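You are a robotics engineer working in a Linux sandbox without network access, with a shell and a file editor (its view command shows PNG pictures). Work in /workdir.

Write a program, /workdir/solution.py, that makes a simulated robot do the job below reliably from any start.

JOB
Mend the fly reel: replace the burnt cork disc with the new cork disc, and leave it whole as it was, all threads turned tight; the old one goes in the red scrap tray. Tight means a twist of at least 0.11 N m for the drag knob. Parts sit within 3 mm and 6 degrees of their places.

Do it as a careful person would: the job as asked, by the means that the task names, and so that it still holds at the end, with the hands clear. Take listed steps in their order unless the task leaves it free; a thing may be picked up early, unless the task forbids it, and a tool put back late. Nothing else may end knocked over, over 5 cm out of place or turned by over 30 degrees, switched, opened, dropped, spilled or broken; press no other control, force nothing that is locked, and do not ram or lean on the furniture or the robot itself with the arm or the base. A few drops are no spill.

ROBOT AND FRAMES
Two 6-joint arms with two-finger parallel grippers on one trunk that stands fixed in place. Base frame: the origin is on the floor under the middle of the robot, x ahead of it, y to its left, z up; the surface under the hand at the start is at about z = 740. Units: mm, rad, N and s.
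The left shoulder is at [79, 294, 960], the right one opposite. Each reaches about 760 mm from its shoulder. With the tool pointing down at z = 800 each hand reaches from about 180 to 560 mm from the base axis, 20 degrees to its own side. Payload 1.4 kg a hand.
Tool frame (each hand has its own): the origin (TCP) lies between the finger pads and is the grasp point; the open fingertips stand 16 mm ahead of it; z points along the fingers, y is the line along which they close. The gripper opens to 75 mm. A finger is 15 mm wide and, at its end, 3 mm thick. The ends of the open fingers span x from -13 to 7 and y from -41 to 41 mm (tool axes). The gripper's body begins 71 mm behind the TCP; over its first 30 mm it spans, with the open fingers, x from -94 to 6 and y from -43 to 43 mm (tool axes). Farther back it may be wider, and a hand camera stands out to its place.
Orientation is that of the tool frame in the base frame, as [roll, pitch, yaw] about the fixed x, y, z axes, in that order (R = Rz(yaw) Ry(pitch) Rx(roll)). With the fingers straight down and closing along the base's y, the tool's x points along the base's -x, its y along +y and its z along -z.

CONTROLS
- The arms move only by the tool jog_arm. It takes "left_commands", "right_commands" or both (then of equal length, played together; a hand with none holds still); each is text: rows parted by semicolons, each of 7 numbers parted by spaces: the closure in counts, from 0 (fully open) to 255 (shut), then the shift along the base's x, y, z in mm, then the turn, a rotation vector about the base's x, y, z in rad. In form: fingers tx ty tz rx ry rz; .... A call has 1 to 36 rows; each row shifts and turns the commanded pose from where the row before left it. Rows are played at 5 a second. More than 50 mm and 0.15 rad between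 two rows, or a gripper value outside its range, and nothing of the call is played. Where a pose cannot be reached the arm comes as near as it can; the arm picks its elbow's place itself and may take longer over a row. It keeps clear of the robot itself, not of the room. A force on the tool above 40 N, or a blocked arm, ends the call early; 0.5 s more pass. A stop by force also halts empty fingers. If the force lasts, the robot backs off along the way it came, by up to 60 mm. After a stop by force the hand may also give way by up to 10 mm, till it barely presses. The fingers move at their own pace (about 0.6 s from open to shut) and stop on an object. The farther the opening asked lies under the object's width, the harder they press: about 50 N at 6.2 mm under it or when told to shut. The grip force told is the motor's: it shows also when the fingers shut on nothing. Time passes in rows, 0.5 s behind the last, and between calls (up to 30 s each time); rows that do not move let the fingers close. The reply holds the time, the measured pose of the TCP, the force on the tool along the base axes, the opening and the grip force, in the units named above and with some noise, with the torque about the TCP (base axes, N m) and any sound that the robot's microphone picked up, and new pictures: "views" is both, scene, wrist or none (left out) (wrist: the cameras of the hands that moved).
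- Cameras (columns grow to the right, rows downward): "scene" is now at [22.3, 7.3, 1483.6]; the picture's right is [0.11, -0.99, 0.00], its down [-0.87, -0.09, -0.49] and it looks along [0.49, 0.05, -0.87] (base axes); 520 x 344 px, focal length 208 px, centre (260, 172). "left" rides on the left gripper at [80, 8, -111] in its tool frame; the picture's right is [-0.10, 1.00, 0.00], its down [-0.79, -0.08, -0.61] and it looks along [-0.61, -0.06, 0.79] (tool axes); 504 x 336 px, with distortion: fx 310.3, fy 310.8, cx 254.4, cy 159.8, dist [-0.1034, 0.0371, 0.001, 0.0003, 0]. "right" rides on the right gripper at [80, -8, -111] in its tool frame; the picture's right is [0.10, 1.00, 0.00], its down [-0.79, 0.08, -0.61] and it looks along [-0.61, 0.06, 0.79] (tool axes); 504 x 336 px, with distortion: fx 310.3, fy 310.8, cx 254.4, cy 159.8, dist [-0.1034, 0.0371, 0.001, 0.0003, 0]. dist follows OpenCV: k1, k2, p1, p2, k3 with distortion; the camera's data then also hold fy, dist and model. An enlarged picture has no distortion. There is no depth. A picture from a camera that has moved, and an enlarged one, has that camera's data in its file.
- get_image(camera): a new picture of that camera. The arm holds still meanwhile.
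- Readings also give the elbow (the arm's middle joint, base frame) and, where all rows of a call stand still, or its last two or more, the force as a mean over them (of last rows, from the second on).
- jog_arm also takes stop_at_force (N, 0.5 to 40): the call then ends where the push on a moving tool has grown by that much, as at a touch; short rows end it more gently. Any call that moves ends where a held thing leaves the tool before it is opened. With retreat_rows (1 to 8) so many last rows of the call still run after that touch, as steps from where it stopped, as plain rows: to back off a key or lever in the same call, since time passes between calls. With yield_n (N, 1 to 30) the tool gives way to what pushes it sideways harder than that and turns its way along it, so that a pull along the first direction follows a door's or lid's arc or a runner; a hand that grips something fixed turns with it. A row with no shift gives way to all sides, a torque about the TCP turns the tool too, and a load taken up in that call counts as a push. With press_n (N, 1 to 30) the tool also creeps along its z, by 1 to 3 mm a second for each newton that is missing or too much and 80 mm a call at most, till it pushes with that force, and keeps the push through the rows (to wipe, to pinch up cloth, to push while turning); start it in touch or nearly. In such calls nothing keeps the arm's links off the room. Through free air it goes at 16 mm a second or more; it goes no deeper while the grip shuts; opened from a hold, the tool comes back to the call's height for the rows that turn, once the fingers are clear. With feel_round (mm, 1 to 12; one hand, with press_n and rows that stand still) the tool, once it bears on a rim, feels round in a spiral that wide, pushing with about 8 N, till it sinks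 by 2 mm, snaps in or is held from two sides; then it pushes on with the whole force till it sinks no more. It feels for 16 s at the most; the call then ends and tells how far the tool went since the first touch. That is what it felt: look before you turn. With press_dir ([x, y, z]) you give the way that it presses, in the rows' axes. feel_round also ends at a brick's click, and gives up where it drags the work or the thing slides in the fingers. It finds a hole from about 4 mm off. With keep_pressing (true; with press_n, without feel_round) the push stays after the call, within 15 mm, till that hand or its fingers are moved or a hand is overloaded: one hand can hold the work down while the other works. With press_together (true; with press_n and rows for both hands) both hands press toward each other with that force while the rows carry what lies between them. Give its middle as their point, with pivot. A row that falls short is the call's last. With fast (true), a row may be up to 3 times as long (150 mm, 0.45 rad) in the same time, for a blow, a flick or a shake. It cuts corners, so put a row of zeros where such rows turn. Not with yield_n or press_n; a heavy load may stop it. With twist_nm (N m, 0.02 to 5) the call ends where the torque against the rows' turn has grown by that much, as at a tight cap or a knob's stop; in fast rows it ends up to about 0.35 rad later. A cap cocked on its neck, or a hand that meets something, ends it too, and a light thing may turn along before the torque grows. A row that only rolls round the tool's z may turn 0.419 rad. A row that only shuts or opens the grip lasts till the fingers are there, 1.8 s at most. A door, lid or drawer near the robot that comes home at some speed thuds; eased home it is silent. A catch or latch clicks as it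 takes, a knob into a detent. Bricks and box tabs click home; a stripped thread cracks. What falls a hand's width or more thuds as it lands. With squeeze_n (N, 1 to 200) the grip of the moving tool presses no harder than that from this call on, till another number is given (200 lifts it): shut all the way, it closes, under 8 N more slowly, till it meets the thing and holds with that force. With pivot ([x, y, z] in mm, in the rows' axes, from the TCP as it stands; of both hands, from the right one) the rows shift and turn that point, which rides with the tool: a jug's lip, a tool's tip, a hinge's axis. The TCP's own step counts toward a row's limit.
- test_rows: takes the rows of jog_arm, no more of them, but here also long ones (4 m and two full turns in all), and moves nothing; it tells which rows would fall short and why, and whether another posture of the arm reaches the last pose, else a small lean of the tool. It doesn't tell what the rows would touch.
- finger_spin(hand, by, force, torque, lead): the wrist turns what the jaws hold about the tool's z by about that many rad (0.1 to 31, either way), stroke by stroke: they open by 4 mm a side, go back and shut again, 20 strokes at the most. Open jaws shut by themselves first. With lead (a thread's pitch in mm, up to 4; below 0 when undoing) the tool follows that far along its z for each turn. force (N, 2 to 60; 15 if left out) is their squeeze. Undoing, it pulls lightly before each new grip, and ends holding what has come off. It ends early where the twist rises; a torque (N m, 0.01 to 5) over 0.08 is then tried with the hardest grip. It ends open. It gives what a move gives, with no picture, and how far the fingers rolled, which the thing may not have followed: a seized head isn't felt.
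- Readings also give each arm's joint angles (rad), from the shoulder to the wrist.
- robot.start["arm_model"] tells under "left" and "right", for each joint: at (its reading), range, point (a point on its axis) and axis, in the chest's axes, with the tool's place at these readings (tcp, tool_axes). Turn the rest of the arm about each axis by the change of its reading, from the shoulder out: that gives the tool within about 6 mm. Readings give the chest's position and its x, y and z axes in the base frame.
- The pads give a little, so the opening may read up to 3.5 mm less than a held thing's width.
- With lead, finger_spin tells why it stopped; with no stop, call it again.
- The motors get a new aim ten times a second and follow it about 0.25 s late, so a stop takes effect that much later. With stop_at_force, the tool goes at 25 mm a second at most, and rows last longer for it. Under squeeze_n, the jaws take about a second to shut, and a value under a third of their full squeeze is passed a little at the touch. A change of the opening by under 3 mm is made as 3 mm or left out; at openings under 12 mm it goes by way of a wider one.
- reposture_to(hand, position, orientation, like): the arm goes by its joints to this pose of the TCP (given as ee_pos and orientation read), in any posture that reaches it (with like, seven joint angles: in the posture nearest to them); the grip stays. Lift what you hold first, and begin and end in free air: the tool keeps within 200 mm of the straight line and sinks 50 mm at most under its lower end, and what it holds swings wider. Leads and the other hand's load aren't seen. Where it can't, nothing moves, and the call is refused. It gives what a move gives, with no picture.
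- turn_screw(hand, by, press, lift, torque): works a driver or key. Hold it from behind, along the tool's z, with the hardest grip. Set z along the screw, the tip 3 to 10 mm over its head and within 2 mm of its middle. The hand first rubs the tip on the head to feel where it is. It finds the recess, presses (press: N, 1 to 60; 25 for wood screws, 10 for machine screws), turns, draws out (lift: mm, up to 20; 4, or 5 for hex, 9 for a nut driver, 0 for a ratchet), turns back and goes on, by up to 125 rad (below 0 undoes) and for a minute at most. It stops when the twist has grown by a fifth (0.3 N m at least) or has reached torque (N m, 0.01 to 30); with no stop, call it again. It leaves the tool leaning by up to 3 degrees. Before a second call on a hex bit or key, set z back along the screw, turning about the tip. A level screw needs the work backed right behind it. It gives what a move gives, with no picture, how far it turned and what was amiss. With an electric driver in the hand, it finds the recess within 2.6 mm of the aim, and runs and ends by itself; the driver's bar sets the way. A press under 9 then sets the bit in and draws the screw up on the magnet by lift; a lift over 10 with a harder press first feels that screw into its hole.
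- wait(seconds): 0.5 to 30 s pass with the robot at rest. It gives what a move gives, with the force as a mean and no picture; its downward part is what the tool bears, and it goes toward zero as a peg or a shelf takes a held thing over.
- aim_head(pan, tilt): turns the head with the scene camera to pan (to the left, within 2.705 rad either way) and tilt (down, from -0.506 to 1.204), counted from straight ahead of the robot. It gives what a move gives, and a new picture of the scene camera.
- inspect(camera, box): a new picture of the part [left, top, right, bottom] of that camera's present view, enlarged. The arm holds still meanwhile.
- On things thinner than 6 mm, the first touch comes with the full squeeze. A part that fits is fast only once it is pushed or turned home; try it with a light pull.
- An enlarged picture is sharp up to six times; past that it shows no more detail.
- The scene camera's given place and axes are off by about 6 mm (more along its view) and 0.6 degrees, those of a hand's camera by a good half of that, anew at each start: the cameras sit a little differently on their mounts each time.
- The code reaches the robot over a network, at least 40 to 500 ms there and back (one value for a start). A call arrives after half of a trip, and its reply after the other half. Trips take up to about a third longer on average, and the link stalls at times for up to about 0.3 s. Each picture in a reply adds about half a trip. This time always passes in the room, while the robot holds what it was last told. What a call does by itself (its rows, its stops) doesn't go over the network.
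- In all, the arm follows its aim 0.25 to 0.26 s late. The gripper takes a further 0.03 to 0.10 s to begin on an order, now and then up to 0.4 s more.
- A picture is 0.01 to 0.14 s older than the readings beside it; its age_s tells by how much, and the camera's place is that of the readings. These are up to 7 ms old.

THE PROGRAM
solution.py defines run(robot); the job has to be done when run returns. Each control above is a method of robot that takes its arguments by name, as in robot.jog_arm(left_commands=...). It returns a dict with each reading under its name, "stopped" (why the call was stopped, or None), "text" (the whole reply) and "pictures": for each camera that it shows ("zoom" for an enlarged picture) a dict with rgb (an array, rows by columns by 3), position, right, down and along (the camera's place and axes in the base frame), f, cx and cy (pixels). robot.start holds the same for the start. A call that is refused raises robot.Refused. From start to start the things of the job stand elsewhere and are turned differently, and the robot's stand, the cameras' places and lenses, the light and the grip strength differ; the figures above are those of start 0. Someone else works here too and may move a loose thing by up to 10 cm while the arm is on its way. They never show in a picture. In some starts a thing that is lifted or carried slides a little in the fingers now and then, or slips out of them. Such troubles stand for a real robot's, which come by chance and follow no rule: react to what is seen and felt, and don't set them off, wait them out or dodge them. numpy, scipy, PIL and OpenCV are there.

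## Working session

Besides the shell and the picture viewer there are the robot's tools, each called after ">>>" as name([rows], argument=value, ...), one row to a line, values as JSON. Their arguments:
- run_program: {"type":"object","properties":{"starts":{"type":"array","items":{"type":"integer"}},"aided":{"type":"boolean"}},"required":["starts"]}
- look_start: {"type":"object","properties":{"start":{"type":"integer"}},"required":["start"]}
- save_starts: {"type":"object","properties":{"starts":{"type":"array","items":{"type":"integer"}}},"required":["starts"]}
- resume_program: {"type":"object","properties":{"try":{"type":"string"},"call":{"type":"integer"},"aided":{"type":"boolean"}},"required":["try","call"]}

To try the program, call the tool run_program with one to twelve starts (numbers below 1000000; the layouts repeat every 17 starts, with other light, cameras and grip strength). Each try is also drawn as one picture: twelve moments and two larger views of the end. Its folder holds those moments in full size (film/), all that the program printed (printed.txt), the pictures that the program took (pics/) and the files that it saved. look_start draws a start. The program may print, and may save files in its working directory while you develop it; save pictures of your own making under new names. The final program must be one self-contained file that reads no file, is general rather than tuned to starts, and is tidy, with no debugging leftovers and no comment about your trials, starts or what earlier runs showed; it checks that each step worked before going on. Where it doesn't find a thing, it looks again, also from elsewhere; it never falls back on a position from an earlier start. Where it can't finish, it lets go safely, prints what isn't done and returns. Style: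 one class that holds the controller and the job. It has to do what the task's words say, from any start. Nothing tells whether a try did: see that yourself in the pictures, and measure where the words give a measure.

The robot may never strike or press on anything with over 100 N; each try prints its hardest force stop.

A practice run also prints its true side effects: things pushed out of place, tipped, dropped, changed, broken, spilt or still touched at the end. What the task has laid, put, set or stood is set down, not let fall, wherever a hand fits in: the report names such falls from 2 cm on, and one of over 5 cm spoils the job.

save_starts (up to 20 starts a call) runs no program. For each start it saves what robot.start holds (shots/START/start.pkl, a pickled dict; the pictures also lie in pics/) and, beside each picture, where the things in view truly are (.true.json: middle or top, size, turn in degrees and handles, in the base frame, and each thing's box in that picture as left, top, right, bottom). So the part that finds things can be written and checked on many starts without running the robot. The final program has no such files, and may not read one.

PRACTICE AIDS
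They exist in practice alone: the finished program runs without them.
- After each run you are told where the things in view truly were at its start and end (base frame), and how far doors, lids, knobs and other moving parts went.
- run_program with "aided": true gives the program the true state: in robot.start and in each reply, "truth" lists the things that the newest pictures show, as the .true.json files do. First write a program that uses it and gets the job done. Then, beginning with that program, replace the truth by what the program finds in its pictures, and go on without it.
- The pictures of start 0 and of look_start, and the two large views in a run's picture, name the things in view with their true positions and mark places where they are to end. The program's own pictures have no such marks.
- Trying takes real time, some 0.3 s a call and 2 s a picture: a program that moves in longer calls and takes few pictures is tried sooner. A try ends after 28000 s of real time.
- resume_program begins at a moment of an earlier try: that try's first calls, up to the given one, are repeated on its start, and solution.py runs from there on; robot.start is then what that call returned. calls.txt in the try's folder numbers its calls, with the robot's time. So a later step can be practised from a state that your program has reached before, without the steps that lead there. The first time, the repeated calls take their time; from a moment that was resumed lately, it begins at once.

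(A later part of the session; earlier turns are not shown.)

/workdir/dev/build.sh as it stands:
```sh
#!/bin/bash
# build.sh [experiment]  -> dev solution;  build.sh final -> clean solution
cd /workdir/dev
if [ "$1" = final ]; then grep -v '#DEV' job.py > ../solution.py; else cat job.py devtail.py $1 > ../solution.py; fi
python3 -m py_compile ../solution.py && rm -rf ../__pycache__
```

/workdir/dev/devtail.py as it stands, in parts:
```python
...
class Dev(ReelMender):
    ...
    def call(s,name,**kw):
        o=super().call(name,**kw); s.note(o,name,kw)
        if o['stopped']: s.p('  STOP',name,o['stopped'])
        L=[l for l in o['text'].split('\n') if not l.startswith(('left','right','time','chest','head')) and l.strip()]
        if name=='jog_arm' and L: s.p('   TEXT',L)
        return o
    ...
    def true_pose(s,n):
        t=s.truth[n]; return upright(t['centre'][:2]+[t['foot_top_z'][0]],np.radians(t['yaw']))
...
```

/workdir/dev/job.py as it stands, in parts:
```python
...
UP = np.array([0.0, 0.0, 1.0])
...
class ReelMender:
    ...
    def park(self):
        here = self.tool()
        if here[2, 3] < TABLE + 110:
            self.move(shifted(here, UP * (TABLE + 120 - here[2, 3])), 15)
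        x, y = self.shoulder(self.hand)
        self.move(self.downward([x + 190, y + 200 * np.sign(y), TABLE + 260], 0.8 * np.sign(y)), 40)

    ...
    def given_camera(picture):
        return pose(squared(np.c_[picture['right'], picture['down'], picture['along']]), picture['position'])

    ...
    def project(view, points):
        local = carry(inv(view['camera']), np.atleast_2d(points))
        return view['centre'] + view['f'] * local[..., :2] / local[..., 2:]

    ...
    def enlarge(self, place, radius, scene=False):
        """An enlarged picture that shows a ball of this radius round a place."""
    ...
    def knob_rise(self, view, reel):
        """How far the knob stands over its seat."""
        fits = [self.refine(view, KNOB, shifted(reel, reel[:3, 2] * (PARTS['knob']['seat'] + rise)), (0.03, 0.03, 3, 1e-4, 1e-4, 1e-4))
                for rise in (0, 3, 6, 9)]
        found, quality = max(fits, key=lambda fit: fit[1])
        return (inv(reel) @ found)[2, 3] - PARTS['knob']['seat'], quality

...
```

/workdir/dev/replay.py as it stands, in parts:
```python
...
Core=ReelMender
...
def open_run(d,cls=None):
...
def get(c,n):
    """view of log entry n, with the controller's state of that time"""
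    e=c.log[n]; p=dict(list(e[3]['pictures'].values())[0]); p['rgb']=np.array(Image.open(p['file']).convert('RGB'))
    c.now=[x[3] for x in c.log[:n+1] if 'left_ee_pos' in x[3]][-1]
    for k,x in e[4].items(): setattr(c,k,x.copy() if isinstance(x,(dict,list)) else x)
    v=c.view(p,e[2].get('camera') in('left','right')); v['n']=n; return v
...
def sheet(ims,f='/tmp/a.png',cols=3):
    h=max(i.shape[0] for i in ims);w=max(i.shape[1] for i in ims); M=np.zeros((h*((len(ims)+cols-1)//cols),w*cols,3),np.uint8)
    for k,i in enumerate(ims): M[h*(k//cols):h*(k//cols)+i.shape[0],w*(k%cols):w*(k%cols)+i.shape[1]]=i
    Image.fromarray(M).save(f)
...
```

```bash
cd /workdir; awk '$1>=329' runs/011_start0/out.txt | cut -c1-190 | grep -v " lift " | awk '/PUT ON spool/{f=1} f' | grep -v "see reel" | head -130
```

```text
479 PUT ON spool
480    TEXT ['stops so far: 2, the hardest at 43 N']
481    TEXT ['stops so far: 2, the hardest at 43 N']
483    TEXT ['stops so far: 2, the hardest at 43 N']
484    TEXT ['stops so far: 2, the hardest at 43 N']
485    TEXT ['stops so far: 2, the hardest at 43 N']
486    TEXT ['stops so far: 2, the hardest at 43 N']
487    TEXT ['stops so far: 2, the hardest at 43 N']
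488   see held spool 0.84 [374.47  -8.88 803.7 ] [ 0.04 -0.26] -111.7 in tool [ 1.07  0.13 53.45]
489    miss [-4.91 -2.58]
490    TEXT ['stops so far: 2, the hardest at 43 N']
491    TEXT ['stops so far: 2, the hardest at 43 N']
492    TEXT ['stops so far: 2, the hardest at 43 N']
493    TEXT ['stops so far: 2, the hardest at 43 N']
494    TEXT ['stops so far: 2, the hardest at 43 N']
495    TEXT ['stops so far: 2, the hardest at 43 N']
496   see held spool 0.82 [379.59  -6.48 801.66] [ 0.07 -0.17] -111.8 in tool [ 0.93  0.   53.84]
497    miss [ 0.02 -1.87]
498    TEXT ['stops so far: 2, the hardest at 43 N']
499    TEXT ['stops so far: 2, the hardest at 43 N']
500    TEXT ['stops so far: 2, the hardest at 43 N']
501    TEXT ['stops so far: 2, the hardest at 43 N']
502    TEXT ['stops so far: 2, the hardest at 43 N']
503    TEXT ['stops so far: 2, the hardest at 43 N']
504   see held spool 0.83 [381.2   -4.3  800.13] [-0.01 -0.07] -111.7 in tool [ 0.91 -0.04 53.84]
505    miss [0.08 0.12]
506    TEXT ['stops so far: 2, the hardest at 43 N']
506 down 57 [-0.36  0.09 57.3 ] t 631.9 [381.23  -5.34 845.62] [  0.03  -0.07 -75.75] F [-1.5, 1.5, -1.7] T [0.04, 0.03, -0.01] gap 32.9 38.3
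507    TEXT ['stops so far: 2, the hardest at 43 N']
507 down 51 [-0.14 -0.31 51.83] t 633.1 [381.42  -5.63 840.15] [  0.02  -0.18 -75.76] F [0.6, -1.3, 0.5] T [0.0, 0.01, 0.03] gap 32.9 38.1
508    TEXT ['stops so far: 2, the hardest at 43 N']
508 down 45 [ 0.05  0.02 45.04] t 634.4 [381.61  -5.31 833.35] [  0.03  -0.18 -75.76] F [0.0, 0.1, -0.5] T [0.01, 0.0, -0.01] gap 32.9 38.0
509    TEXT ['stops so far: 2, the hardest at 43 N']
509 down 40 [-0.74  1.34 37.86] t 635.6 [380.99  -4.28 826.17] [ -0.07   0.17 -75.75] F [-4.2, 3.2, -1.1] T [-0.01, 0.02, 0.02] gap 32.9 37.3
510    TEXT ['stops so far: 2, the hardest at 43 N']
510 down 34 [ 0.71 -0.85 35.34] t 636.7 [382.19  -6.31 823.65] [  0.15  -0.07 -75.87] F [-6.8, 8.8, -0.5] T [-0.04, 0.01, 0.0] gap 32.9 37.5
511    TEXT ['stops so far: 2, the hardest at 43 N']
511 down 28 [ 0.51 -0.73 27.88] t 637.9 [381.87  -6.1  816.19] [  0.25  -0.19 -75.87] F [-0.1, 0.1, -0.6] T [0.0, -0.01, 0.02] gap 32.9 37.6
512    TEXT ['stops so far: 2, the hardest at 43 N']
512 down 22 [-0.2   0.17 21.07] t 639.2 [381.26  -5.18 809.39] [  0.14  -0.19 -75.76] F [-0.1, -0.1, 0.0] T [0.0, 0.05, 0.02] gap 32.9 37.6
513    TEXT ['stops so far: 2, the hardest at 43 N']
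513 down 16 [-0.65  0.51 16.28] t 640.2 [381.05  -5.17 804.59] [ -0.02   0.22 -75.74] F [-2.7, 2.9, -1.4] T [0.03, 0.03, 0.02] gap 32.9 38.1
514    TEXT ['stops so far: 2, the hardest at 43 N']
514 down 10 [-0.68  0.81 10.56] t 641.4 [381.15  -4.96 798.86] [ -0.13   0.34 -75.74] F [-2.7, 2.5, -0.6] T [0.0, 0.05, 0.02] gap 32.9 37.3
515    TEXT ['stops so far: 2, the hardest at 43 N']
515 pressed t 643.0 [381.37  -5.25 798.42] [ -0.25   0.06 -75.75] F [0.7, -1.8, 2.1] T [-0.01, 0.09, 0.02] gap 32.9 37.8
516    TEXT ['stops so far: 2, the hardest at 43 N']
517    TEXT ['stops so far: 2, the hardest at 43 N']
517 open t 645.3 [382.07  -5.56 797.57] [  0.03  -0.07 -75.75] F [2.5, -1.5, 0.7] T [0.01, 0.02, 0.01] gap 41.9 0.0
518    TEXT ['stops so far: 2, the hardest at 43 N']
519    truth [('reel frame', [381.0, -14.0, 769.0], -106.0, 0), ('reel spool', [375.0, -12.0, 766.0], -111.0, 0)]
519 PICK knob
520    TEXT ['stops so far: 2, the hardest at 43 N']
521    TEXT ['stops so far: 2, the hardest at 43 N']
522    TEXT ['stops so far: 2, the hardest at 43 N']
523   see knob 0.72 [314.87 260.14 738.14] [-0.01 -0.  ] -110.6 in tool [ 0.54  0.51 98.78]
524    TEXT ['stops so far: 2, the hardest at 43 N']
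525    TEXT ['stops so far: 2, the hardest at 43 N']
526    TEXT ['stops so far: 2, the hardest at 43 N']
527    TEXT ['stops so far: 2, the hardest at 43 N']
528    TEXT ['stops so far: 2, the hardest at 43 N']
529   see knob 0.83 [314.71 260.12 738.46] [ 0.02 -0.02] -110.6 in tool [ 0.4   0.24 39.88]
530    TEXT ['stops so far: 2, the hardest at 43 N']
531    TEXT ['stops so far: 2, the hardest at 43 N']
532    TEXT ['stops so far: 2, the hardest at 43 N']
533   see knob 0.81 [314.56 259.22 738.42] [ 0.02 -0.03] -110.6 in tool [ 0.13 -0.58 21.32]
534    TEXT ['stops so far: 2, the hardest at 43 N']
534 gripped t 662.1 [315.67 259.33 759.74] [ 0.16  0.23 -8.94] F [-0.4, 0.1, 2.2] T [0.01, -0.02, -0.03] gap 26.5 24.8
535    TEXT ['stops so far: 2, the hardest at 43 N']
536    TEXT ['stops so far: 2, the hardest at 43 N']
537    TEXT ['stops so far: 2, the hardest at 43 N']
538   see held knob 0.77 [314.98 258.71 773.67] [ 0.09 -0.04] -110.5 in tool [ 0.44 -0.1  22.08]
538    truth [('reel frame', [381.0, -14.0, 769.0], -106.0, 0), ('drag knob', [311.0, 250.0, 785.0], 63.0, 0)]
538 PUT ON knob
539    TEXT ['stops so far: 2, the hardest at 43 N']
540    TEXT ['stops so far: 2, the hardest at 43 N']
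542    TEXT ['stops so far: 2, the hardest at 43 N']
543    TEXT ['stops so far: 2, the hardest at 43 N']
544    TEXT ['stops so far: 2, the hardest at 43 N']
545    TEXT ['stops so far: 2, the hardest at 43 N']
546    TEXT ['stops so far: 2, the hardest at 43 N']
547    TEXT ['stops so far: 2, the hardest at 43 N']
548   see held knob 0.77 [380.19  -3.57 794.54] [-0.04 -0.37] -47.8 in tool [ 1.28 -0.08 23.68]
549    miss [-0.03 -0.02]
550    TEXT ['stops so far: 2, the hardest at 43 N']
550 down 59 [-0.24  0.22 59.02] t 680.3 [380.89  -1.88 817.7 ] [ 0.22  0.03 53.7 ] F [0.7, -2.3, -0.2] T [0.09, -0.08, -0.04] gap 26.5 23.7
551    TEXT ['stops so far: 2, the hardest at 43 N']
551 down 56 [-0.66 -0.19 58.59] t 681.5 [380.48  -2.15 817.25] [ 0.06  0.34 53.85] F [-5.1, 3.6, 1.0] T [0.06, -0.01, -0.05] gap 26.5 24.4
552    TEXT ['stops so far: 2, the hardest at 43 N']
552 pressed t 683.1 [380.9   -2.04 817.11] [ 0.23  0.33 53.96] F [-0.3, 0.5, 2.5] T [0.0, -0.14, 0.04] gap 26.5 24.6
553    TEXT ['stops so far: 2, the hardest at 43 N']
554    TEXT ['stops so far: 2, the hardest at 43 N']
554 open t 685.2 [380.49  -2.25 817.01] [ 0.23  0.33 53.91] F [0.5, -0.4, 1.2] T [0.01, 0.06, 0.01] gap 35.5 0.1
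555    TEXT ['stops so far: 2, the hardest at 43 N']
556    truth [('reel frame', [380.0, -13.0, 769.0], -106.0, 0), ('drag knob', [375.0, -11.0, 803.0], 128.0, 0)]
557    TEXT ['stops so far: 2, the hardest at 43 N']
558    TEXT ['stops so far: 2, the hardest at 43 N']
559    TEXT ['stops so far: 2, the hardest at 43 N']
560    TEXT ['stops so far: 2, the hardest at 43 N']
562    TEXT ['stops so far: 2, the hardest at 43 N']
563    TEXT ['stops so far: 2, the hardest at 43 N']
564    TEXT ['stops so far: 2, the hardest at 43 N']
565    TEXT ['stops so far: 2, the hardest at 43 N']
566    TEXT ['stops so far: 2, the hardest at 43 N']
567    TEXT ['stops so far: 2, the hardest at 43 N']
569    TEXT ['stops so far: 2, the hardest at 43 N']
570    TEXT ['stops so far: 2, the hardest at 43 N']
571    TEXT ['stops so far: 2, the hardest at 43 N']
572    TEXT ['stops so far: 2, the hardest at 43 N']
573    TEXT ['stops so far: 2, the hardest at 43 N']
574    TEXT ['stops so far: 2, the hardest at 43 N']
576    TEXT ['stops so far: 2, the hardest at 43 N']
577    TEXT ['stops so far: 2, the hardest at 43 N']
578    TEXT ['stops so far: 2, the hardest at 43 N']
579    TEXT ['stops so far: 2, the hardest at 43 N']
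580    TEXT ['stops so far: 2, the hardest at 43 N']
581    rise 6.0 [10.78  0.83]
581    truth [('reel frame', [380.0, -13.0, 769.0], -106.0, 0), ('reel spool', [375.0, -11.0, 766.0], -111.0, 0), ('drag knob', [375.0, -11.0, 803.0], 128.0, 0)]
582    TEXT ['stops so far: 2, the hardest at 43 N']
583    TEXT ['stops so far: 2, the hardest at 43 N']
583 turned t 714.4 [379.5   -4.49 809.33] [  -0.66   -0.9  -140.72] F [-1.6, 0.6, 9.5] T [-0.17, 0.03, 0.01] gap 26.3 50.1
584    TEXT ['stops so far: 2, the hardest at 43 N']
585    TEXT ['stops so far: 2, the hardest at 43 N']
586    TEXT ['stops so far: 2, the hardest at 43 N']
587    TEXT ['stops so far: 2, the hardest at 43 N']
588    TEXT ['stops so far: 2, the hardest at 43 N']
590    TEXT ['stops so far: 2, the hardest at 43 N']
591    TEXT ['stops so far: 2, the hardest at 43 N']
592    TEXT ['stops so far: 2, the hardest at 43 N']
593    TEXT ['stops so far: 2, the hardest at 43 N']
```

View /workdir/runs/011_start0/film.png

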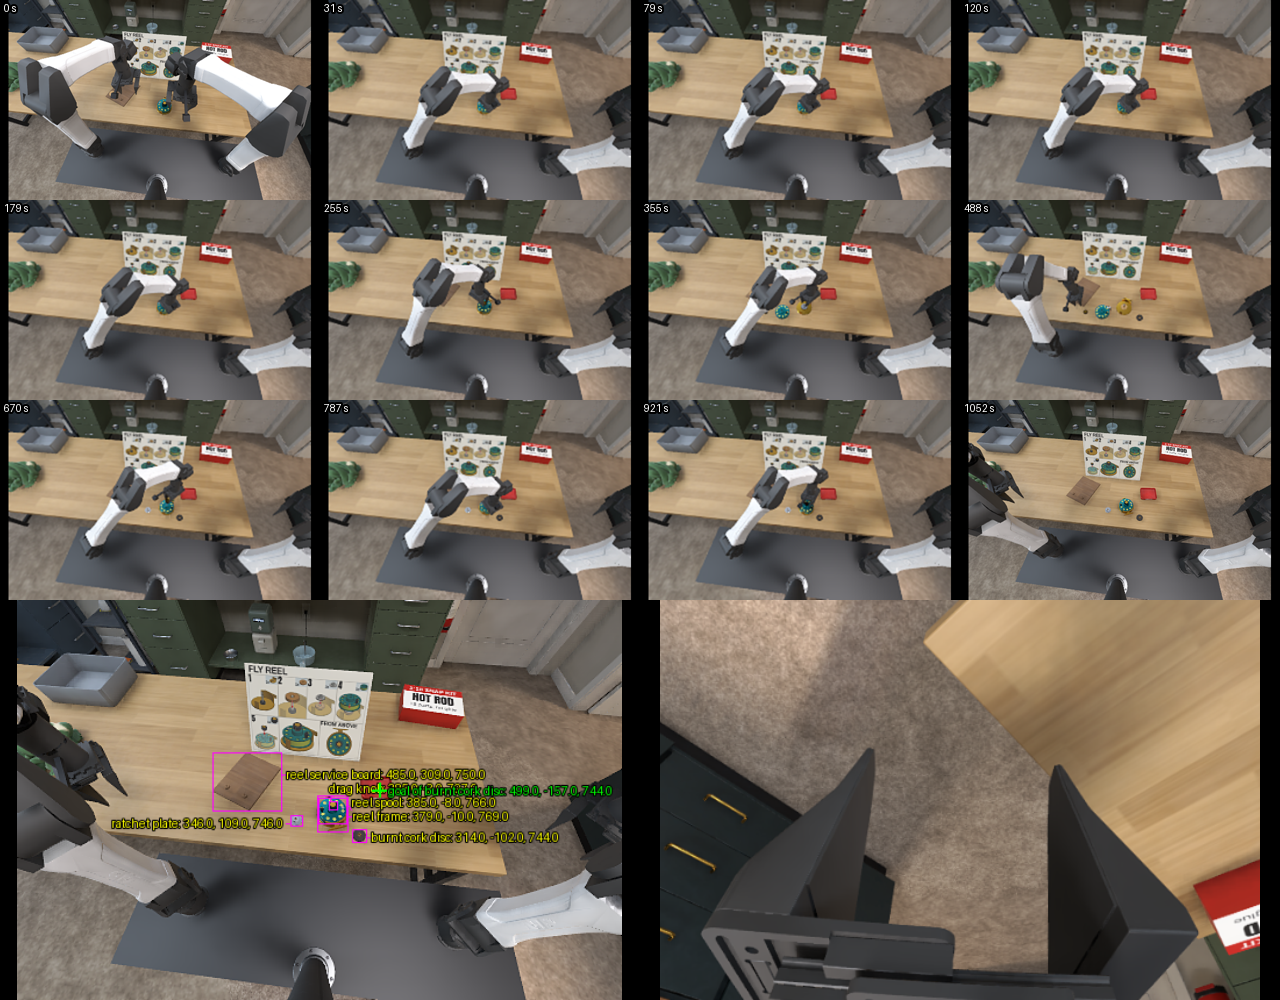

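```bash
cd /workdir; grep -v "stops so far" runs/011_start0/out.txt | awk '$1>=581' | grep -v "see reel" | sed "s/'reel //g; s/'drag //g" | cut -c1-170; grep -n "STOP\|TEXT" runs/011_start0/out.txt | grep -v "TEXT \['stops so far: ., the hardest at .. N'\]" | cut -c1-250;  awk '$1>=455 && $1<=479' runs/011_start0/out.txt | grep -v TEXT | cut -c1-170
```

```text
581    rise 6.0 [10.78  0.83]
581    truth [(frame', [380.0, -13.0, 769.0], -106.0, 0), (spool', [375.0, -11.0, 766.0], -111.0, 0), (knob', [375.0, -11.0, 803.0], 128.0, 0)]
583 turned t 714.4 [379.5   -4.49 809.33] [  -0.66   -0.9  -140.72] F [-1.6, 0.6, 9.5] T [-0.17, 0.03, 0.01] gap 26.3 50.1
595    rise 5.46 [10.19  0.82]
595    truth [(frame', [381.0, -13.0, 769.0], -106.0, 0), (spool', [376.0, -12.0, 766.0], -111.0, 0), (knob', [375.0, -12.0, 802.0], -66.0, 0)]
597 turned t 737.4 [379.22  -5.   807.47] [   0.05   -0.39 -140.52] F [4.3, -3.9, 10.7] T [0.01, 0.14, 0.07] gap 26.8 49.9
612    rise 4.92 [9.66 0.79]
612    truth [(frame', [381.0, -14.0, 769.0], -106.0, 0), (spool', [376.0, -12.0, 766.0], -111.0, 0), (knob', [376.0, -12.0, 802.0], 99.0, 0)]
614 turned t 762.9 [379.36  -5.21 806.68] [  -0.37   -0.77 -140.43] F [2.5, -1.5, 10.5] T [-0.13, 0.07, 0.04] gap 26.3 50.1
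625    rise 4.38 [9.22 0.87]
625    truth [(frame', [382.0, -14.0, 769.0], -106.0, 0), (spool', [376.0, -12.0, 766.0], -111.0, 0), (knob', [376.0, -12.0, 801.0], -95.0, 0)]
627 turned t 785.0 [379.28  -5.23 807.63] [  -1.01    0.17 -140.6 ] F [4.8, -4.0, 9.4] T [-0.21, -0.08, 0.03] gap 26.8 49.7
642    rise 3.84 [8.77 0.87]
642    truth [(frame', [381.0, -13.0, 769.0], -106.0, 0), (spool', [376.0, -12.0, 766.0], -111.0, 0), (knob', [376.0, -12.0, 801.0], 71.0, 0)]
644 turned t 810.6 [380.55  -4.29 807.96] [  -0.46   -0.25 -140.4 ] F [2.6, -2.6, 10.4] T [-0.04, 0.0, 0.06] gap 26.3 50.0
650    rise 3.29 [8.22 0.84]
650    truth [(frame', [382.0, -14.0, 769.0], -106.0, 0), (spool', [376.0, -12.0, 766.0], -112.0, 0), (knob', [376.0, -12.0, 800.0], -124.0, 0)]
652 turned t 829.2 [379.49  -4.39 804.54] [  -0.6    -0.92 -140.44] F [-3.8, 5.1, 8.5] T [-0.07, -0.11, 0.04] gap 26.8 49.9
660    rise 2.75 [7.62 0.84]
660    truth [(frame', [382.0, -13.0, 769.0], -106.0, 0), (spool', [377.0, -11.0, 766.0], -112.0, 0), (knob', [376.0, -11.0, 800.0], 42.0, 0)]
662 turned t 848.7 [379.68  -5.41 804.41] [  -0.71   -0.86 -140.44] F [-3.6, 4.1, 10.1] T [-0.09, -0.02, 0.04] gap 26.3 50.1
674    rise 2.21 [7.2  0.86]
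674    truth [(frame', [382.0, -14.0, 769.0], -106.0, 0), (spool', [377.0, -12.0, 766.0], -112.0, 0), (knob', [377.0, -12.0, 799.0], -153.0, 0)]
676 turned t 871.9 [381.43  -4.46 805.05] [  -0.09   -1.06 -140.16] F [2.1, -2.0, 11.2] T [-0.14, 0.04, 0.06] gap 26.8 49.6
687    rise 1.67 [6.66 0.88]
687    truth [(frame', [383.0, -14.0, 769.0], -106.0, 0), (spool', [377.0, -12.0, 766.0], -112.0, 0), (knob', [377.0, -12.0, 799.0], 14.0, 0)]
689 turned t 893.8 [381.63  -4.68 804.11] [  -0.33    0.1  -140.66] F [4.0, -3.3, 9.3] T [-0.03, -0.06, 0.08] gap 26.5 49.8
696    rise 1.13 [6.16 0.79]
696    truth [(frame', [383.0, -14.0, 769.0], -106.0, 0), (spool', [377.0, -12.0, 766.0], -112.0, 0), (knob', [377.0, -12.0, 798.0], 178.0, 0)]
698 turned t 913.1 [380.76  -4.5  803.47] [  -0.87   -0.42 -140.12] F [4.9, -4.9, 8.1] T [-0.01, 0.05, 0.05] gap 26.8 49.8
709    rise 0.59 [5.17 0.84]
709    truth [(frame', [381.0, -13.0, 769.0], -107.0, 0), (spool', [376.0, -11.0, 766.0], -112.0, 0), (knob', [375.0, -11.0, 798.0], -16.0, 0)]
711 turned t 931.3 [380.26  -4.83 805.09] [ -0.65  -0.28 -66.09] F [5.9, -6.5, 9.6] T [0.05, -0.04, 0.03] gap 26.8 50.2
720    rise 0.46 [5.05 0.82]
720    truth [(frame', [381.0, -12.0, 769.0], -107.0, 0), (spool', [376.0, -11.0, 766.0], -112.0, 0), (knob', [376.0, -10.0, 797.0], -61.0, 0)]
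722 turned t 945.9 [380.36  -4.53 806.32] [ -0.55  -0.4  -65.98] F [3.5, -5.1, 10.1] T [0.02, -0.06, 0.07] gap 26.5 50.2
736    rise 0.33 [4.97 0.8 ]
736    truth [(frame', [381.0, -12.0, 769.0], -107.0, 0), (spool', [376.0, -10.0, 766.0], -112.0, 0), (knob', [375.0, -10.0, 797.0], -108.0, 0)]
738 turned t 964.1 [380.18  -3.62 804.06] [ -0.67  -0.17 -65.68] F [0.4, -1.0, 11.0] T [-0.13, -0.13, 0.03] gap 26.8 50.1
746    rise 0.21 [4.77 0.85]
746    truth [(frame', [381.0, -11.0, 769.0], -107.0, 0), (spool', [376.0, -10.0, 766.0], -112.0, 0), (knob', [375.0, -10.0, 797.0], -153.0, 0)]
748 turned t 977.8 [379.77  -3.53 803.85] [ -0.57  -0.13 -65.4 ] F [0.4, -0.6, 9.0] T [-0.17, -0.14, 0.09] gap 26.3 50.0
757    rise 0.08 [4.64 0.88]
757    truth [(frame', [380.0, -11.0, 769.0], -107.0, 0), (spool', [375.0, -9.0, 766.0], -113.0, 0), (knob', [375.0, -9.0, 797.0], 162.0, 0)]
759 turned t 992.3 [380.55  -1.08 803.61] [ -0.83  -0.07 -64.37] F [5.7, -5.3, 7.9] T [0.03, 0.0, 0.19] gap 26.8 50.5
774    rise 0.0 [4.7  0.89]
774    truth [(frame', [382.0, -9.0, 769.0], -116.0, 0), (spool', [377.0, -7.0, 766.0], -121.0, 0), (knob', [376.0, -6.0, 797.0], 117.0, 0)]
776 turned t 1010.9 [382.97  -3.42 804.33] [ -0.31  -0.84 -64.21] F [6.1, -6.6, 8.9] T [0.05, 0.08, 0.29] gap 26.3 49.4
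788    rise 0.0 [5.25 0.62]
788    truth [(frame', [380.0, -13.0, 769.0], -161.0, 0), (spool', [378.0, -8.0, 766.0], -166.0, 0), (knob', [378.0, -8.0, 797.0], 72.0, 0)]
790 turned t 1027.1 [385.77  -0.45 802.74] [ -0.4   -0.49 -63.74] F [5.6, -6.5, 9.8] T [0.12, -0.04, 0.25] gap 26.8 49.9
802    rise 0.0 [5.86 0.81]
802    truth [(frame', [379.0, -12.0, 769.0], 156.0, 0), (spool', [381.0, -7.0, 766.0], 151.0, 0), (knob', [381.0, -7.0, 797.0], 29.0, 0)]
804 turned t 1043.7 [390.13  -2.55 801.69] [ -0.34  -0.61 -63.8 ] F [6.4, -6.0, 10.0] T [-0.04, 0.03, 0.23] gap 26.3 49.9
807    truth [(frame', [379.0, -10.0, 769.0], 111.0, 0), (spool', [385.0, -8.0, 766.0], 106.0, 0), (knob', [385.0, -8.0, 797.0], -16.0, 0)]
114:244   STOP jog_arm stopped in row 6 (left hand): the held thing left the tool; the commanded pose is now the measured one
115:244    TEXT ['stopped in row 6 (left hand): the held thing left the tool; the commanded pose is now the measured one']
171:362   STOP jog_arm stopped in row 1 (left hand): the force on the tool passed its limit at 43 N (the readings are from after the stop); the commanded pose is now the measured one
172:362    TEXT ['stops so far: 1, the hardest at 43 N', 'stopped in row 1 (left hand): the force on the tool passed its limit at 43 N (the readings are from after the stop); the commanded pose is now the measured one']
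183:373   STOP jog_arm stopped in row 1 (left hand): the force on the tool passed its limit at 42 N (the readings are from after the stop); the commanded pose is now the measured one
184:373    TEXT ['stops so far: 2, the hardest at 43 N', 'stopped in row 1 (left hand): the force on the tool passed its limit at 42 N (the readings are from after the stop); the commanded pose is now the measured one']
456   see spool 0.77 [327.53 150.45 738.46] [ 0.09 -0.03] -110.3 in tool [-1.21 -0.9  64.42]
461   see spool 0.77 [328.45 150.9  737.17] [0.06 0.02] -110.0 in tool [ 0.09  1.6  66.26]
467   see spool 0.76 [328.21 151.63 738.66] [ 0.09 -0.03] -110.0 in tool [ 0.52  0.04 64.27]
474   see spool 0.78 [328.57 151.25 738.36] [ 0.06 -0.03] -110.0 in tool [-0.74  0.16 45.73]
475 gripped t 605.0 [327.82 151.78 784.11] [ -0.23   0.04 -75.92] F [-1.5, 0.7, 0.2] T [-0.06, 0.0, -0.01] gap 33.1 38.3
476 lift t 606.4 [326.31 152.69 792.54] [ -0.61   0.4  -75.96] F [-0.3, -0.9, -1.9] T [-0.02, -0.04, 0.01] gap 34.0 0.0
477 lift t 607.8 [328.38 152.09 808.23] [ -0.23  -0.14 -75.75] F [4.0, -4.0, -2.8] T [0.06, 0.02, 0.09] gap 32.9 38.5
478 lift t 609.4 [327.86 150.83 820.98] [ -0.18  -0.14 -76.04] F [-0.7, 1.2, -1.8] T [-0.05, -0.01, 0.04] gap 32.9 38.2
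479   see held spool 0.84 [326.84 152.61 767.32] [ 0.12 -0.21] -112.0 in tool [ 0.92  0.04 53.62]
479    truth [('reel frame', [381.0, -15.0, 769.0], -106.0, 0), ('reel spool', [323.0, 143.0, 791.0], -111.0, 1)]
479 PUT ON spool
```

```bash
cd /workdir/dev
sed -i "s/not l.startswith(('left','right','time','chest','head')) and l.strip()\]/not l.startswith(('left','right','time','chest','head','stop')) and l.strip()]/" devtail.py
cat > e10.py <<'EOF'
def experiment(d):
    for h in d.hands: d.hand=h; d.park()
    o=d.call('aim_head',pan=0,tilt=1.1); d.head=d.given_camera(o['pictures']['scene'])
    d.enlarge(np.array([400,0,740.]),360,True)
    d.enlarge(np.array([400,250,740.]),210,True)
    d.enlarge(np.array([400,-250,740.]),210,True)
    for n in ('reel spool','new cork disc','scrap tray'): d.enlarge(d.true_pose(n)[:3,3]+UP*10,110,True)
EOF
./build.sh e10.py
```

```text
(no output)
```

>>> run_program(starts=[0,1,2,3,4,5,6,7,8,9,10,11], aided=true)

```text
start 0: the program ran to its end; ended at 8 s after 9 calls; force stops 0; side effects: none; picture: runs/012_start0/film.png
truly, at the start (base frame, mm): reel frame middle [383.0, 2.0, 769.0], turned -111.0 degrees; new cork disc middle [434.0, 373.0, 760.0], turned -114.0 degrees; reel spool middle [378.0, 4.0, 771.0], turned -111.0 degrees; drag knob middle [378.0, 4.0, 797.0], turned -111.0 degrees; red scrap tray top [499.0, -157.0, 744.0], turned 96.0 degrees; reel service board middle [474.0, 309.0, 750.0], turned -114.0 degrees; scrap tray middle [499.0, -157.0, 751.0], turned -84.0 degrees; leaflet middle [713.0, 116.0, 873.0], turned -90.0 degrees
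truly, at the end (base frame, mm): reel frame middle [383.0, 2.0, 769.0], turned -111.0 degrees; new cork disc middle [434.0, 373.0, 760.0], turned -114.0 degrees; reel spool middle [378.0, 4.0, 771.0], turned -111.0 degrees; drag knob middle [378.0, 4.0, 797.0], turned -111.0 degrees; red scrap tray top [499.0, -157.0, 744.0], turned 96.0 degrees; reel service board middle [474.0, 309.0, 750.0], turned -114.0 degrees

start 1: the program ran to its end; ended at 7 s after 9 calls; force stops 0; side effects: none; picture: runs/012_start1/film.png
truly, at the start (base frame, mm): reel frame middle [327.0, 176.0, 769.0], turned -128.0 degrees; new cork disc middle [363.0, 416.0, 760.0], turned -84.0 degrees; reel spool middle [323.0, 180.0, 771.0], turned -128.0 degrees; drag knob middle [323.0, 180.0, 797.0], turned -128.0 degrees; red scrap tray top [418.0, -146.0, 744.0], turned 107.0 degrees; reel service board middle [429.0, 381.0, 750.0], turned -84.0 degrees; scrap tray middle [418.0, -146.0, 751.0], turned -73.0 degrees; leaflet middle [667.0, 137.0, 873.0], turned -88.0 degrees
truly, at the end (base frame, mm): reel frame middle [327.0, 176.0, 769.0], turned -128.0 degrees; new cork disc middle [363.0, 416.0, 760.0], turned -84.0 degrees; reel spool middle [323.0, 180.0, 771.0], turned -128.0 degrees; drag knob middle [323.0, 180.0, 797.0], turned -128.0 degrees; red scrap tray top [418.0, -146.0, 744.0], turned 107.0 degrees; reel service board middle [429.0, 381.0, 750.0], turned -84.0 degrees

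start 2: the program ran to its end; ended at 10 s after 9 calls; force stops 0; side effects: none; picture: runs/012_start2/film.png
truly, at the start (base frame, mm): reel frame middle [319.0, 22.0, 769.0], turned -101.0 degrees; new cork disc middle [274.0, 244.0, 760.0], turned -59.0 degrees; reel spool middle [314.0, 23.0, 771.0], turned -101.0 degrees; drag knob middle [314.0, 23.0, 797.0], turned -101.0 degrees; red scrap tray top [405.0, -223.0, 744.0], turned 77.0 degrees; scrap tray middle [405.0, -223.0, 751.0], turned -103.0 degrees; reel service board middle [349.0, 240.0, 750.0], turned -59.0 degrees; leaflet middle [593.0, 2.0, 873.0], turned -89.0 degrees
truly, at the end (base frame, mm): reel frame middle [319.0, 22.0, 769.0], turned -101.0 degrees; new cork disc middle [274.0, 244.0, 760.0], turned -59.0 degrees; reel spool middle [314.0, 23.0, 771.0], turned -101.0 degrees; drag knob middle [314.0, 23.0, 797.0], turned -101.0 degrees; red scrap tray top [405.0, -223.0, 744.0], turned 77.0 degrees; reel service board middle [349.0, 240.0, 750.0], turned -59.0 degrees; scrap tray middle [405.0, -223.0, 751.0], turned -103.0 degrees

start 3: the program ran to its end; ended at 7 s after 9 calls; force stops 0; side effects: none; picture: runs/012_start3/film.png
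truly, at the start (base frame, mm): reel frame middle [331.0, -1.0, 769.0], turned -62.0 degrees; new cork disc middle [348.0, 362.0, 760.0], turned -104.0 degrees; reel spool middle [325.0, -4.0, 771.0], turned -62.0 degrees; drag knob middle [325.0, -4.0, 797.0], turned -62.0 degrees; red scrap tray top [464.0, -193.0, 744.0], turned 116.0 degrees; scrap tray middle [464.0, -193.0, 751.0], turned -64.0 degrees; reel service board middle [398.0, 306.0, 750.0], turned -104.0 degrees; leaflet middle [670.0, 26.0, 873.0], turned -95.0 degrees
truly, at the end (base frame, mm): reel frame middle [331.0, -1.0, 769.0], turned -62.0 degrees; new cork disc middle [348.0, 362.0, 760.0], turned -104.0 degrees; reel spool middle [325.0, -4.0, 771.0], turned -62.0 degrees; drag knob middle [325.0, -4.0, 797.0], turned -62.0 degrees; red scrap tray top [464.0, -193.0, 744.0], turned 116.0 degrees; reel service board middle [398.0, 306.0, 750.0], turned -104.0 degrees

start 4: the program ran to its end; ended at 11 s after 9 calls; force stops 0; side effects: none; picture: runs/012_start4/film.png
truly, at the start (base frame, mm): reel frame middle [349.0, 56.0, 769.0], turned -122.0 degrees; new cork disc middle [354.0, 342.0, 760.0], turned -102.0 degrees; reel spool middle [344.0, 60.0, 771.0], turned -122.0 degrees; drag knob middle [344.0, 60.0, 797.0], turned -122.0 degrees; red scrap tray top [416.0, -191.0, 744.0], turned 117.0 degrees; reel service board middle [406.0, 288.0, 750.0], turned -102.0 degrees; scrap tray middle [416.0, -191.0, 751.0], turned -63.0 degrees; leaflet middle [662.0, 95.0, 873.0], turned -96.0 degrees
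truly, at the end (base frame, mm): reel frame middle [349.0, 56.0, 769.0], turned -122.0 degrees; new cork disc middle [354.0, 342.0, 760.0], turned -102.0 degrees; reel spool middle [344.0, 60.0, 771.0], turned -122.0 degrees; drag knob middle [344.0, 60.0, 797.0], turned -122.0 degrees; red scrap tray top [416.0, -191.0, 744.0], turned 117.0 degrees; reel service board middle [406.0, 288.0, 750.0], turned -102.0 degrees; scrap tray middle [416.0, -191.0, 751.0], turned -63.0 degrees

start 5: the program ran to its end; ended at 11 s after 9 calls; force stops 0; side effects: none; picture: runs/012_start5/film.png
truly, at the start (base frame, mm): reel frame middle [450.0, -130.0, 769.0], turned -60.0 degrees; new cork disc middle [386.0, 196.0, 760.0], turned -93.0 degrees; reel spool middle [445.0, -133.0, 771.0], turned -60.0 degrees; drag knob middle [445.0, -133.0, 797.0], turned -60.0 degrees; red scrap tray top [446.0, -297.0, 744.0], turned 87.0 degrees; scrap tray middle [446.0, -297.0, 751.0], turned -93.0 degrees; reel service board middle [445.0, 151.0, 750.0], turned -93.0 degrees
truly, at the end (base frame, mm): reel frame middle [450.0, -130.0, 769.0], turned -60.0 degrees; new cork disc middle [386.0, 196.0, 760.0], turned -93.0 degrees; reel spool middle [445.0, -133.0, 771.0], turned -60.0 degrees; drag knob middle [445.0, -133.0, 797.0], turned -60.0 degrees; red scrap tray top [446.0, -297.0, 744.0], turned 87.0 degrees; scrap tray middle [446.0, -297.0, 751.0], turned -93.0 degrees

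start 6: the program ran to its end; ended at 8 s after 9 calls; force stops 0; side effects: none; picture: runs/012_start6/film.png
truly, at the start (base frame, mm): reel frame middle [385.0, 24.0, 769.0], turned -97.0 degrees; new cork disc middle [318.0, 286.0, 760.0], turned -85.0 degrees; reel spool middle [379.0, 25.0, 771.0], turned -97.0 degrees; drag knob middle [379.0, 25.0, 797.0], turned -97.0 degrees; red scrap tray top [432.0, -200.0, 744.0], turned 88.0 degrees; reel service board middle [383.0, 249.0, 750.0], turned -85.0 degrees; scrap tray middle [432.0, -200.0, 751.0], turned -92.0 degrees; leaflet middle [619.0, -8.0, 873.0], turned -92.0 degrees
truly, at the end (base frame, mm): reel frame middle [385.0, 24.0, 769.0], turned -97.0 degrees; new cork disc middle [318.0, 286.0, 760.0], turned -85.0 degrees; reel spool middle [379.0, 25.0, 771.0], turned -97.0 degrees; drag knob middle [379.0, 25.0, 797.0], turned -97.0 degrees; red scrap tray top [432.0, -200.0, 744.0], turned 88.0 degrees; reel service board middle [383.0, 249.0, 750.0], turned -85.0 degrees; scrap tray middle [432.0, -200.0, 751.0], turned -92.0 degrees

start 7: the program ran to its end; ended at 8 s after 9 calls; force stops 0; side effects: none; picture: runs/012_start7/film.png
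truly, at the start (base frame, mm): reel frame middle [438.0, -51.0, 769.0], turned -82.0 degrees; new cork disc middle [406.0, 234.0, 760.0], turned -70.0 degrees; reel spool middle [432.0, -52.0, 771.0], turned -82.0 degrees; drag knob middle [432.0, -52.0, 797.0], turned -82.0 degrees; red scrap tray top [458.0, -217.0, 744.0], turned 98.0 degrees; scrap tray middle [458.0, -217.0, 751.0], turned -82.0 degrees; reel service board middle [479.0, 216.0, 750.0], turned -70.0 degrees; leaflet middle [719.0, -53.0, 873.0], turned -90.0 degrees
truly, at the end (base frame, mm): reel frame middle [438.0, -51.0, 769.0], turned -82.0 degrees; new cork disc middle [406.0, 234.0, 760.0], turned -70.0 degrees; reel spool middle [432.0, -52.0, 771.0], turned -82.0 degrees; drag knob middle [432.0, -52.0, 797.0], turned -82.0 degrees; red scrap tray top [458.0, -217.0, 744.0], turned 98.0 degrees; scrap tray middle [458.0, -217.0, 751.0], turned -82.0 degrees; reel service board middle [479.0, 216.0, 750.0], turned -70.0 degrees

start 8: the program ran to its end; ended at 9 s after 9 calls; force stops 0; side effects: none; picture: runs/012_start8/film.png
truly, at the start (base frame, mm): reel frame middle [443.0, 84.0, 769.0], turned -125.0 degrees; new cork disc middle [421.0, 332.0, 760.0], turned -84.0 degrees; reel spool middle [438.0, 87.0, 771.0], turned -125.0 degrees; drag knob middle [438.0, 87.0, 797.0], turned -125.0 degrees; red scrap tray top [514.0, -221.0, 744.0], turned 94.0 degrees; reel service board middle [487.0, 297.0, 750.0], turned -84.0 degrees; scrap tray middle [514.0, -221.0, 751.0], turned -86.0 degrees
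truly, at the end (base frame, mm): reel frame middle [443.0, 84.0, 769.0], turned -125.0 degrees; new cork disc middle [421.0, 332.0, 760.0], turned -84.0 degrees; reel spool middle [438.0, 87.0, 771.0], turned -125.0 degrees; drag knob middle [438.0, 87.0, 797.0], turned -125.0 degrees; red scrap tray top [514.0, -221.0, 744.0], turned 94.0 degrees; reel service board middle [487.0, 297.0, 750.0], turned -84.0 degrees

start 9: the program ran to its end; ended at 9 s after 9 calls; force stops 0; side effects: none; picture: runs/012_start9/film.png
truly, at the start (base frame, mm): reel frame middle [321.0, 7.0, 769.0], turned -74.0 degrees; new cork disc middle [358.0, 289.0, 760.0], turned -79.0 degrees; reel spool middle [315.0, 6.0, 771.0], turned -74.0 degrees; drag knob middle [315.0, 6.0, 797.0], turned -74.0 degrees; reel service board middle [427.0, 260.0, 750.0], turned -79.0 degrees; scrap tray middle [413.0, -186.0, 751.0], turned -65.0 degrees; leaflet middle [666.0, 14.0, 873.0], turned -88.0 degrees
truly, at the end (base frame, mm): reel frame middle [321.0, 7.0, 769.0], turned -74.0 degrees; new cork disc middle [358.0, 289.0, 760.0], turned -79.0 degrees; reel spool middle [315.0, 6.0, 771.0], turned -74.0 degrees; drag knob middle [315.0, 6.0, 797.0], turned -74.0 degrees; red scrap tray top [413.0, -186.0, 744.0], turned 115.0 degrees; reel service board middle [427.0, 260.0, 750.0], turned -79.0 degrees; scrap tray middle [413.0, -186.0, 751.0], turned -65.0 degrees

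start 10: the program ran to its end; ended at 8 s after 9 calls; force stops 0; side effects: none; picture: runs/012_start10/film.png
truly, at the start (base frame, mm): reel frame middle [459.0, -54.0, 769.0], turned -109.0 degrees; new cork disc middle [361.0, 289.0, 760.0], turned -99.0 degrees; reel spool middle [453.0, -52.0, 771.0], turned -109.0 degrees; drag knob middle [453.0, -52.0, 797.0], turned -109.0 degrees; red scrap tray top [474.0, -254.0, 744.0], turned 117.0 degrees; reel service board middle [416.0, 238.0, 750.0], turned -99.0 degrees; scrap tray middle [474.0, -254.0, 751.0], turned -63.0 degrees; leaflet middle [661.0, -51.0, 873.0], turned -90.0 degrees
truly, at the end (base frame, mm): reel frame middle [459.0, -54.0, 769.0], turned -109.0 degrees; new cork disc middle [361.0, 289.0, 760.0], turned -99.0 degrees; reel spool middle [453.0, -52.0, 771.0], turned -109.0 degrees; drag knob middle [453.0, -52.0, 797.0], turned -109.0 degrees; red scrap tray top [474.0, -254.0, 744.0], turned 117.0 degrees; reel service board middle [416.0, 238.0, 750.0], turned -99.0 degrees; scrap tray middle [474.0, -254.0, 751.0], turned -63.0 degrees

start 11: the program ran to its end; ended at 7 s after 9 calls; force stops 0; side effects: none; picture: runs/012_start11/film.png
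truly, at the start (base frame, mm): reel frame middle [343.0, -14.0, 769.0], turned -116.0 degrees; new cork disc middle [355.0, 231.0, 760.0], turned -92.0 degrees; reel spool middle [338.0, -12.0, 771.0], turned -116.0 degrees; drag knob middle [338.0, -12.0, 797.0], turned -116.0 degrees; red scrap tray top [453.0, -364.0, 744.0], turned 59.0 degrees; reel service board middle [415.0, 187.0, 750.0], turned -92.0 degrees; scrap tray middle [453.0, -364.0, 751.0], turned -121.0 degrees; leaflet middle [671.0, -43.0, 873.0], turned -83.0 degrees
truly, at the end (base frame, mm): reel frame middle [343.0, -14.0, 769.0], turned -116.0 degrees; new cork disc middle [355.0, 231.0, 760.0], turned -92.0 degrees; reel spool middle [338.0, -12.0, 771.0], turned -116.0 degrees; drag knob middle [338.0, -12.0, 797.0], turned -116.0 degrees; red scrap tray top [453.0, -364.0, 744.0], turned 59.0 degrees; scrap tray middle [453.0, -364.0, 751.0], turned -121.0 degrees; reel service board middle [415.0, 187.0, 750.0], turned -92.0 degrees
```

```bash
cd /workdir/dev; cat > s1.py <<'EOF'
from replay import *
def plan(v,z,step=2,x=(150,700),y=(-550,600)):
    X,Y=np.meshgrid(np.arange(x[1],x[0],-step),np.arange(y[1],y[0],-step),indexing='ij')
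    uv=(Core.project(v,np.dstack([X,Y,0*X+z]))-.5).astype(np.float32)
    return cv2.remap(v['rgb'],uv[...,0],uv[...,1],cv2.INTER_LINEAR)
if __name__=='__main__':
    ims=[]
    for i in range(12):
        c=open_run(f'012_start{i}'); ims.append(plan(get(c,4),740,1.8))
    sheet(ims)
EOF
python3 s1.py
```

```text
(no output)
```

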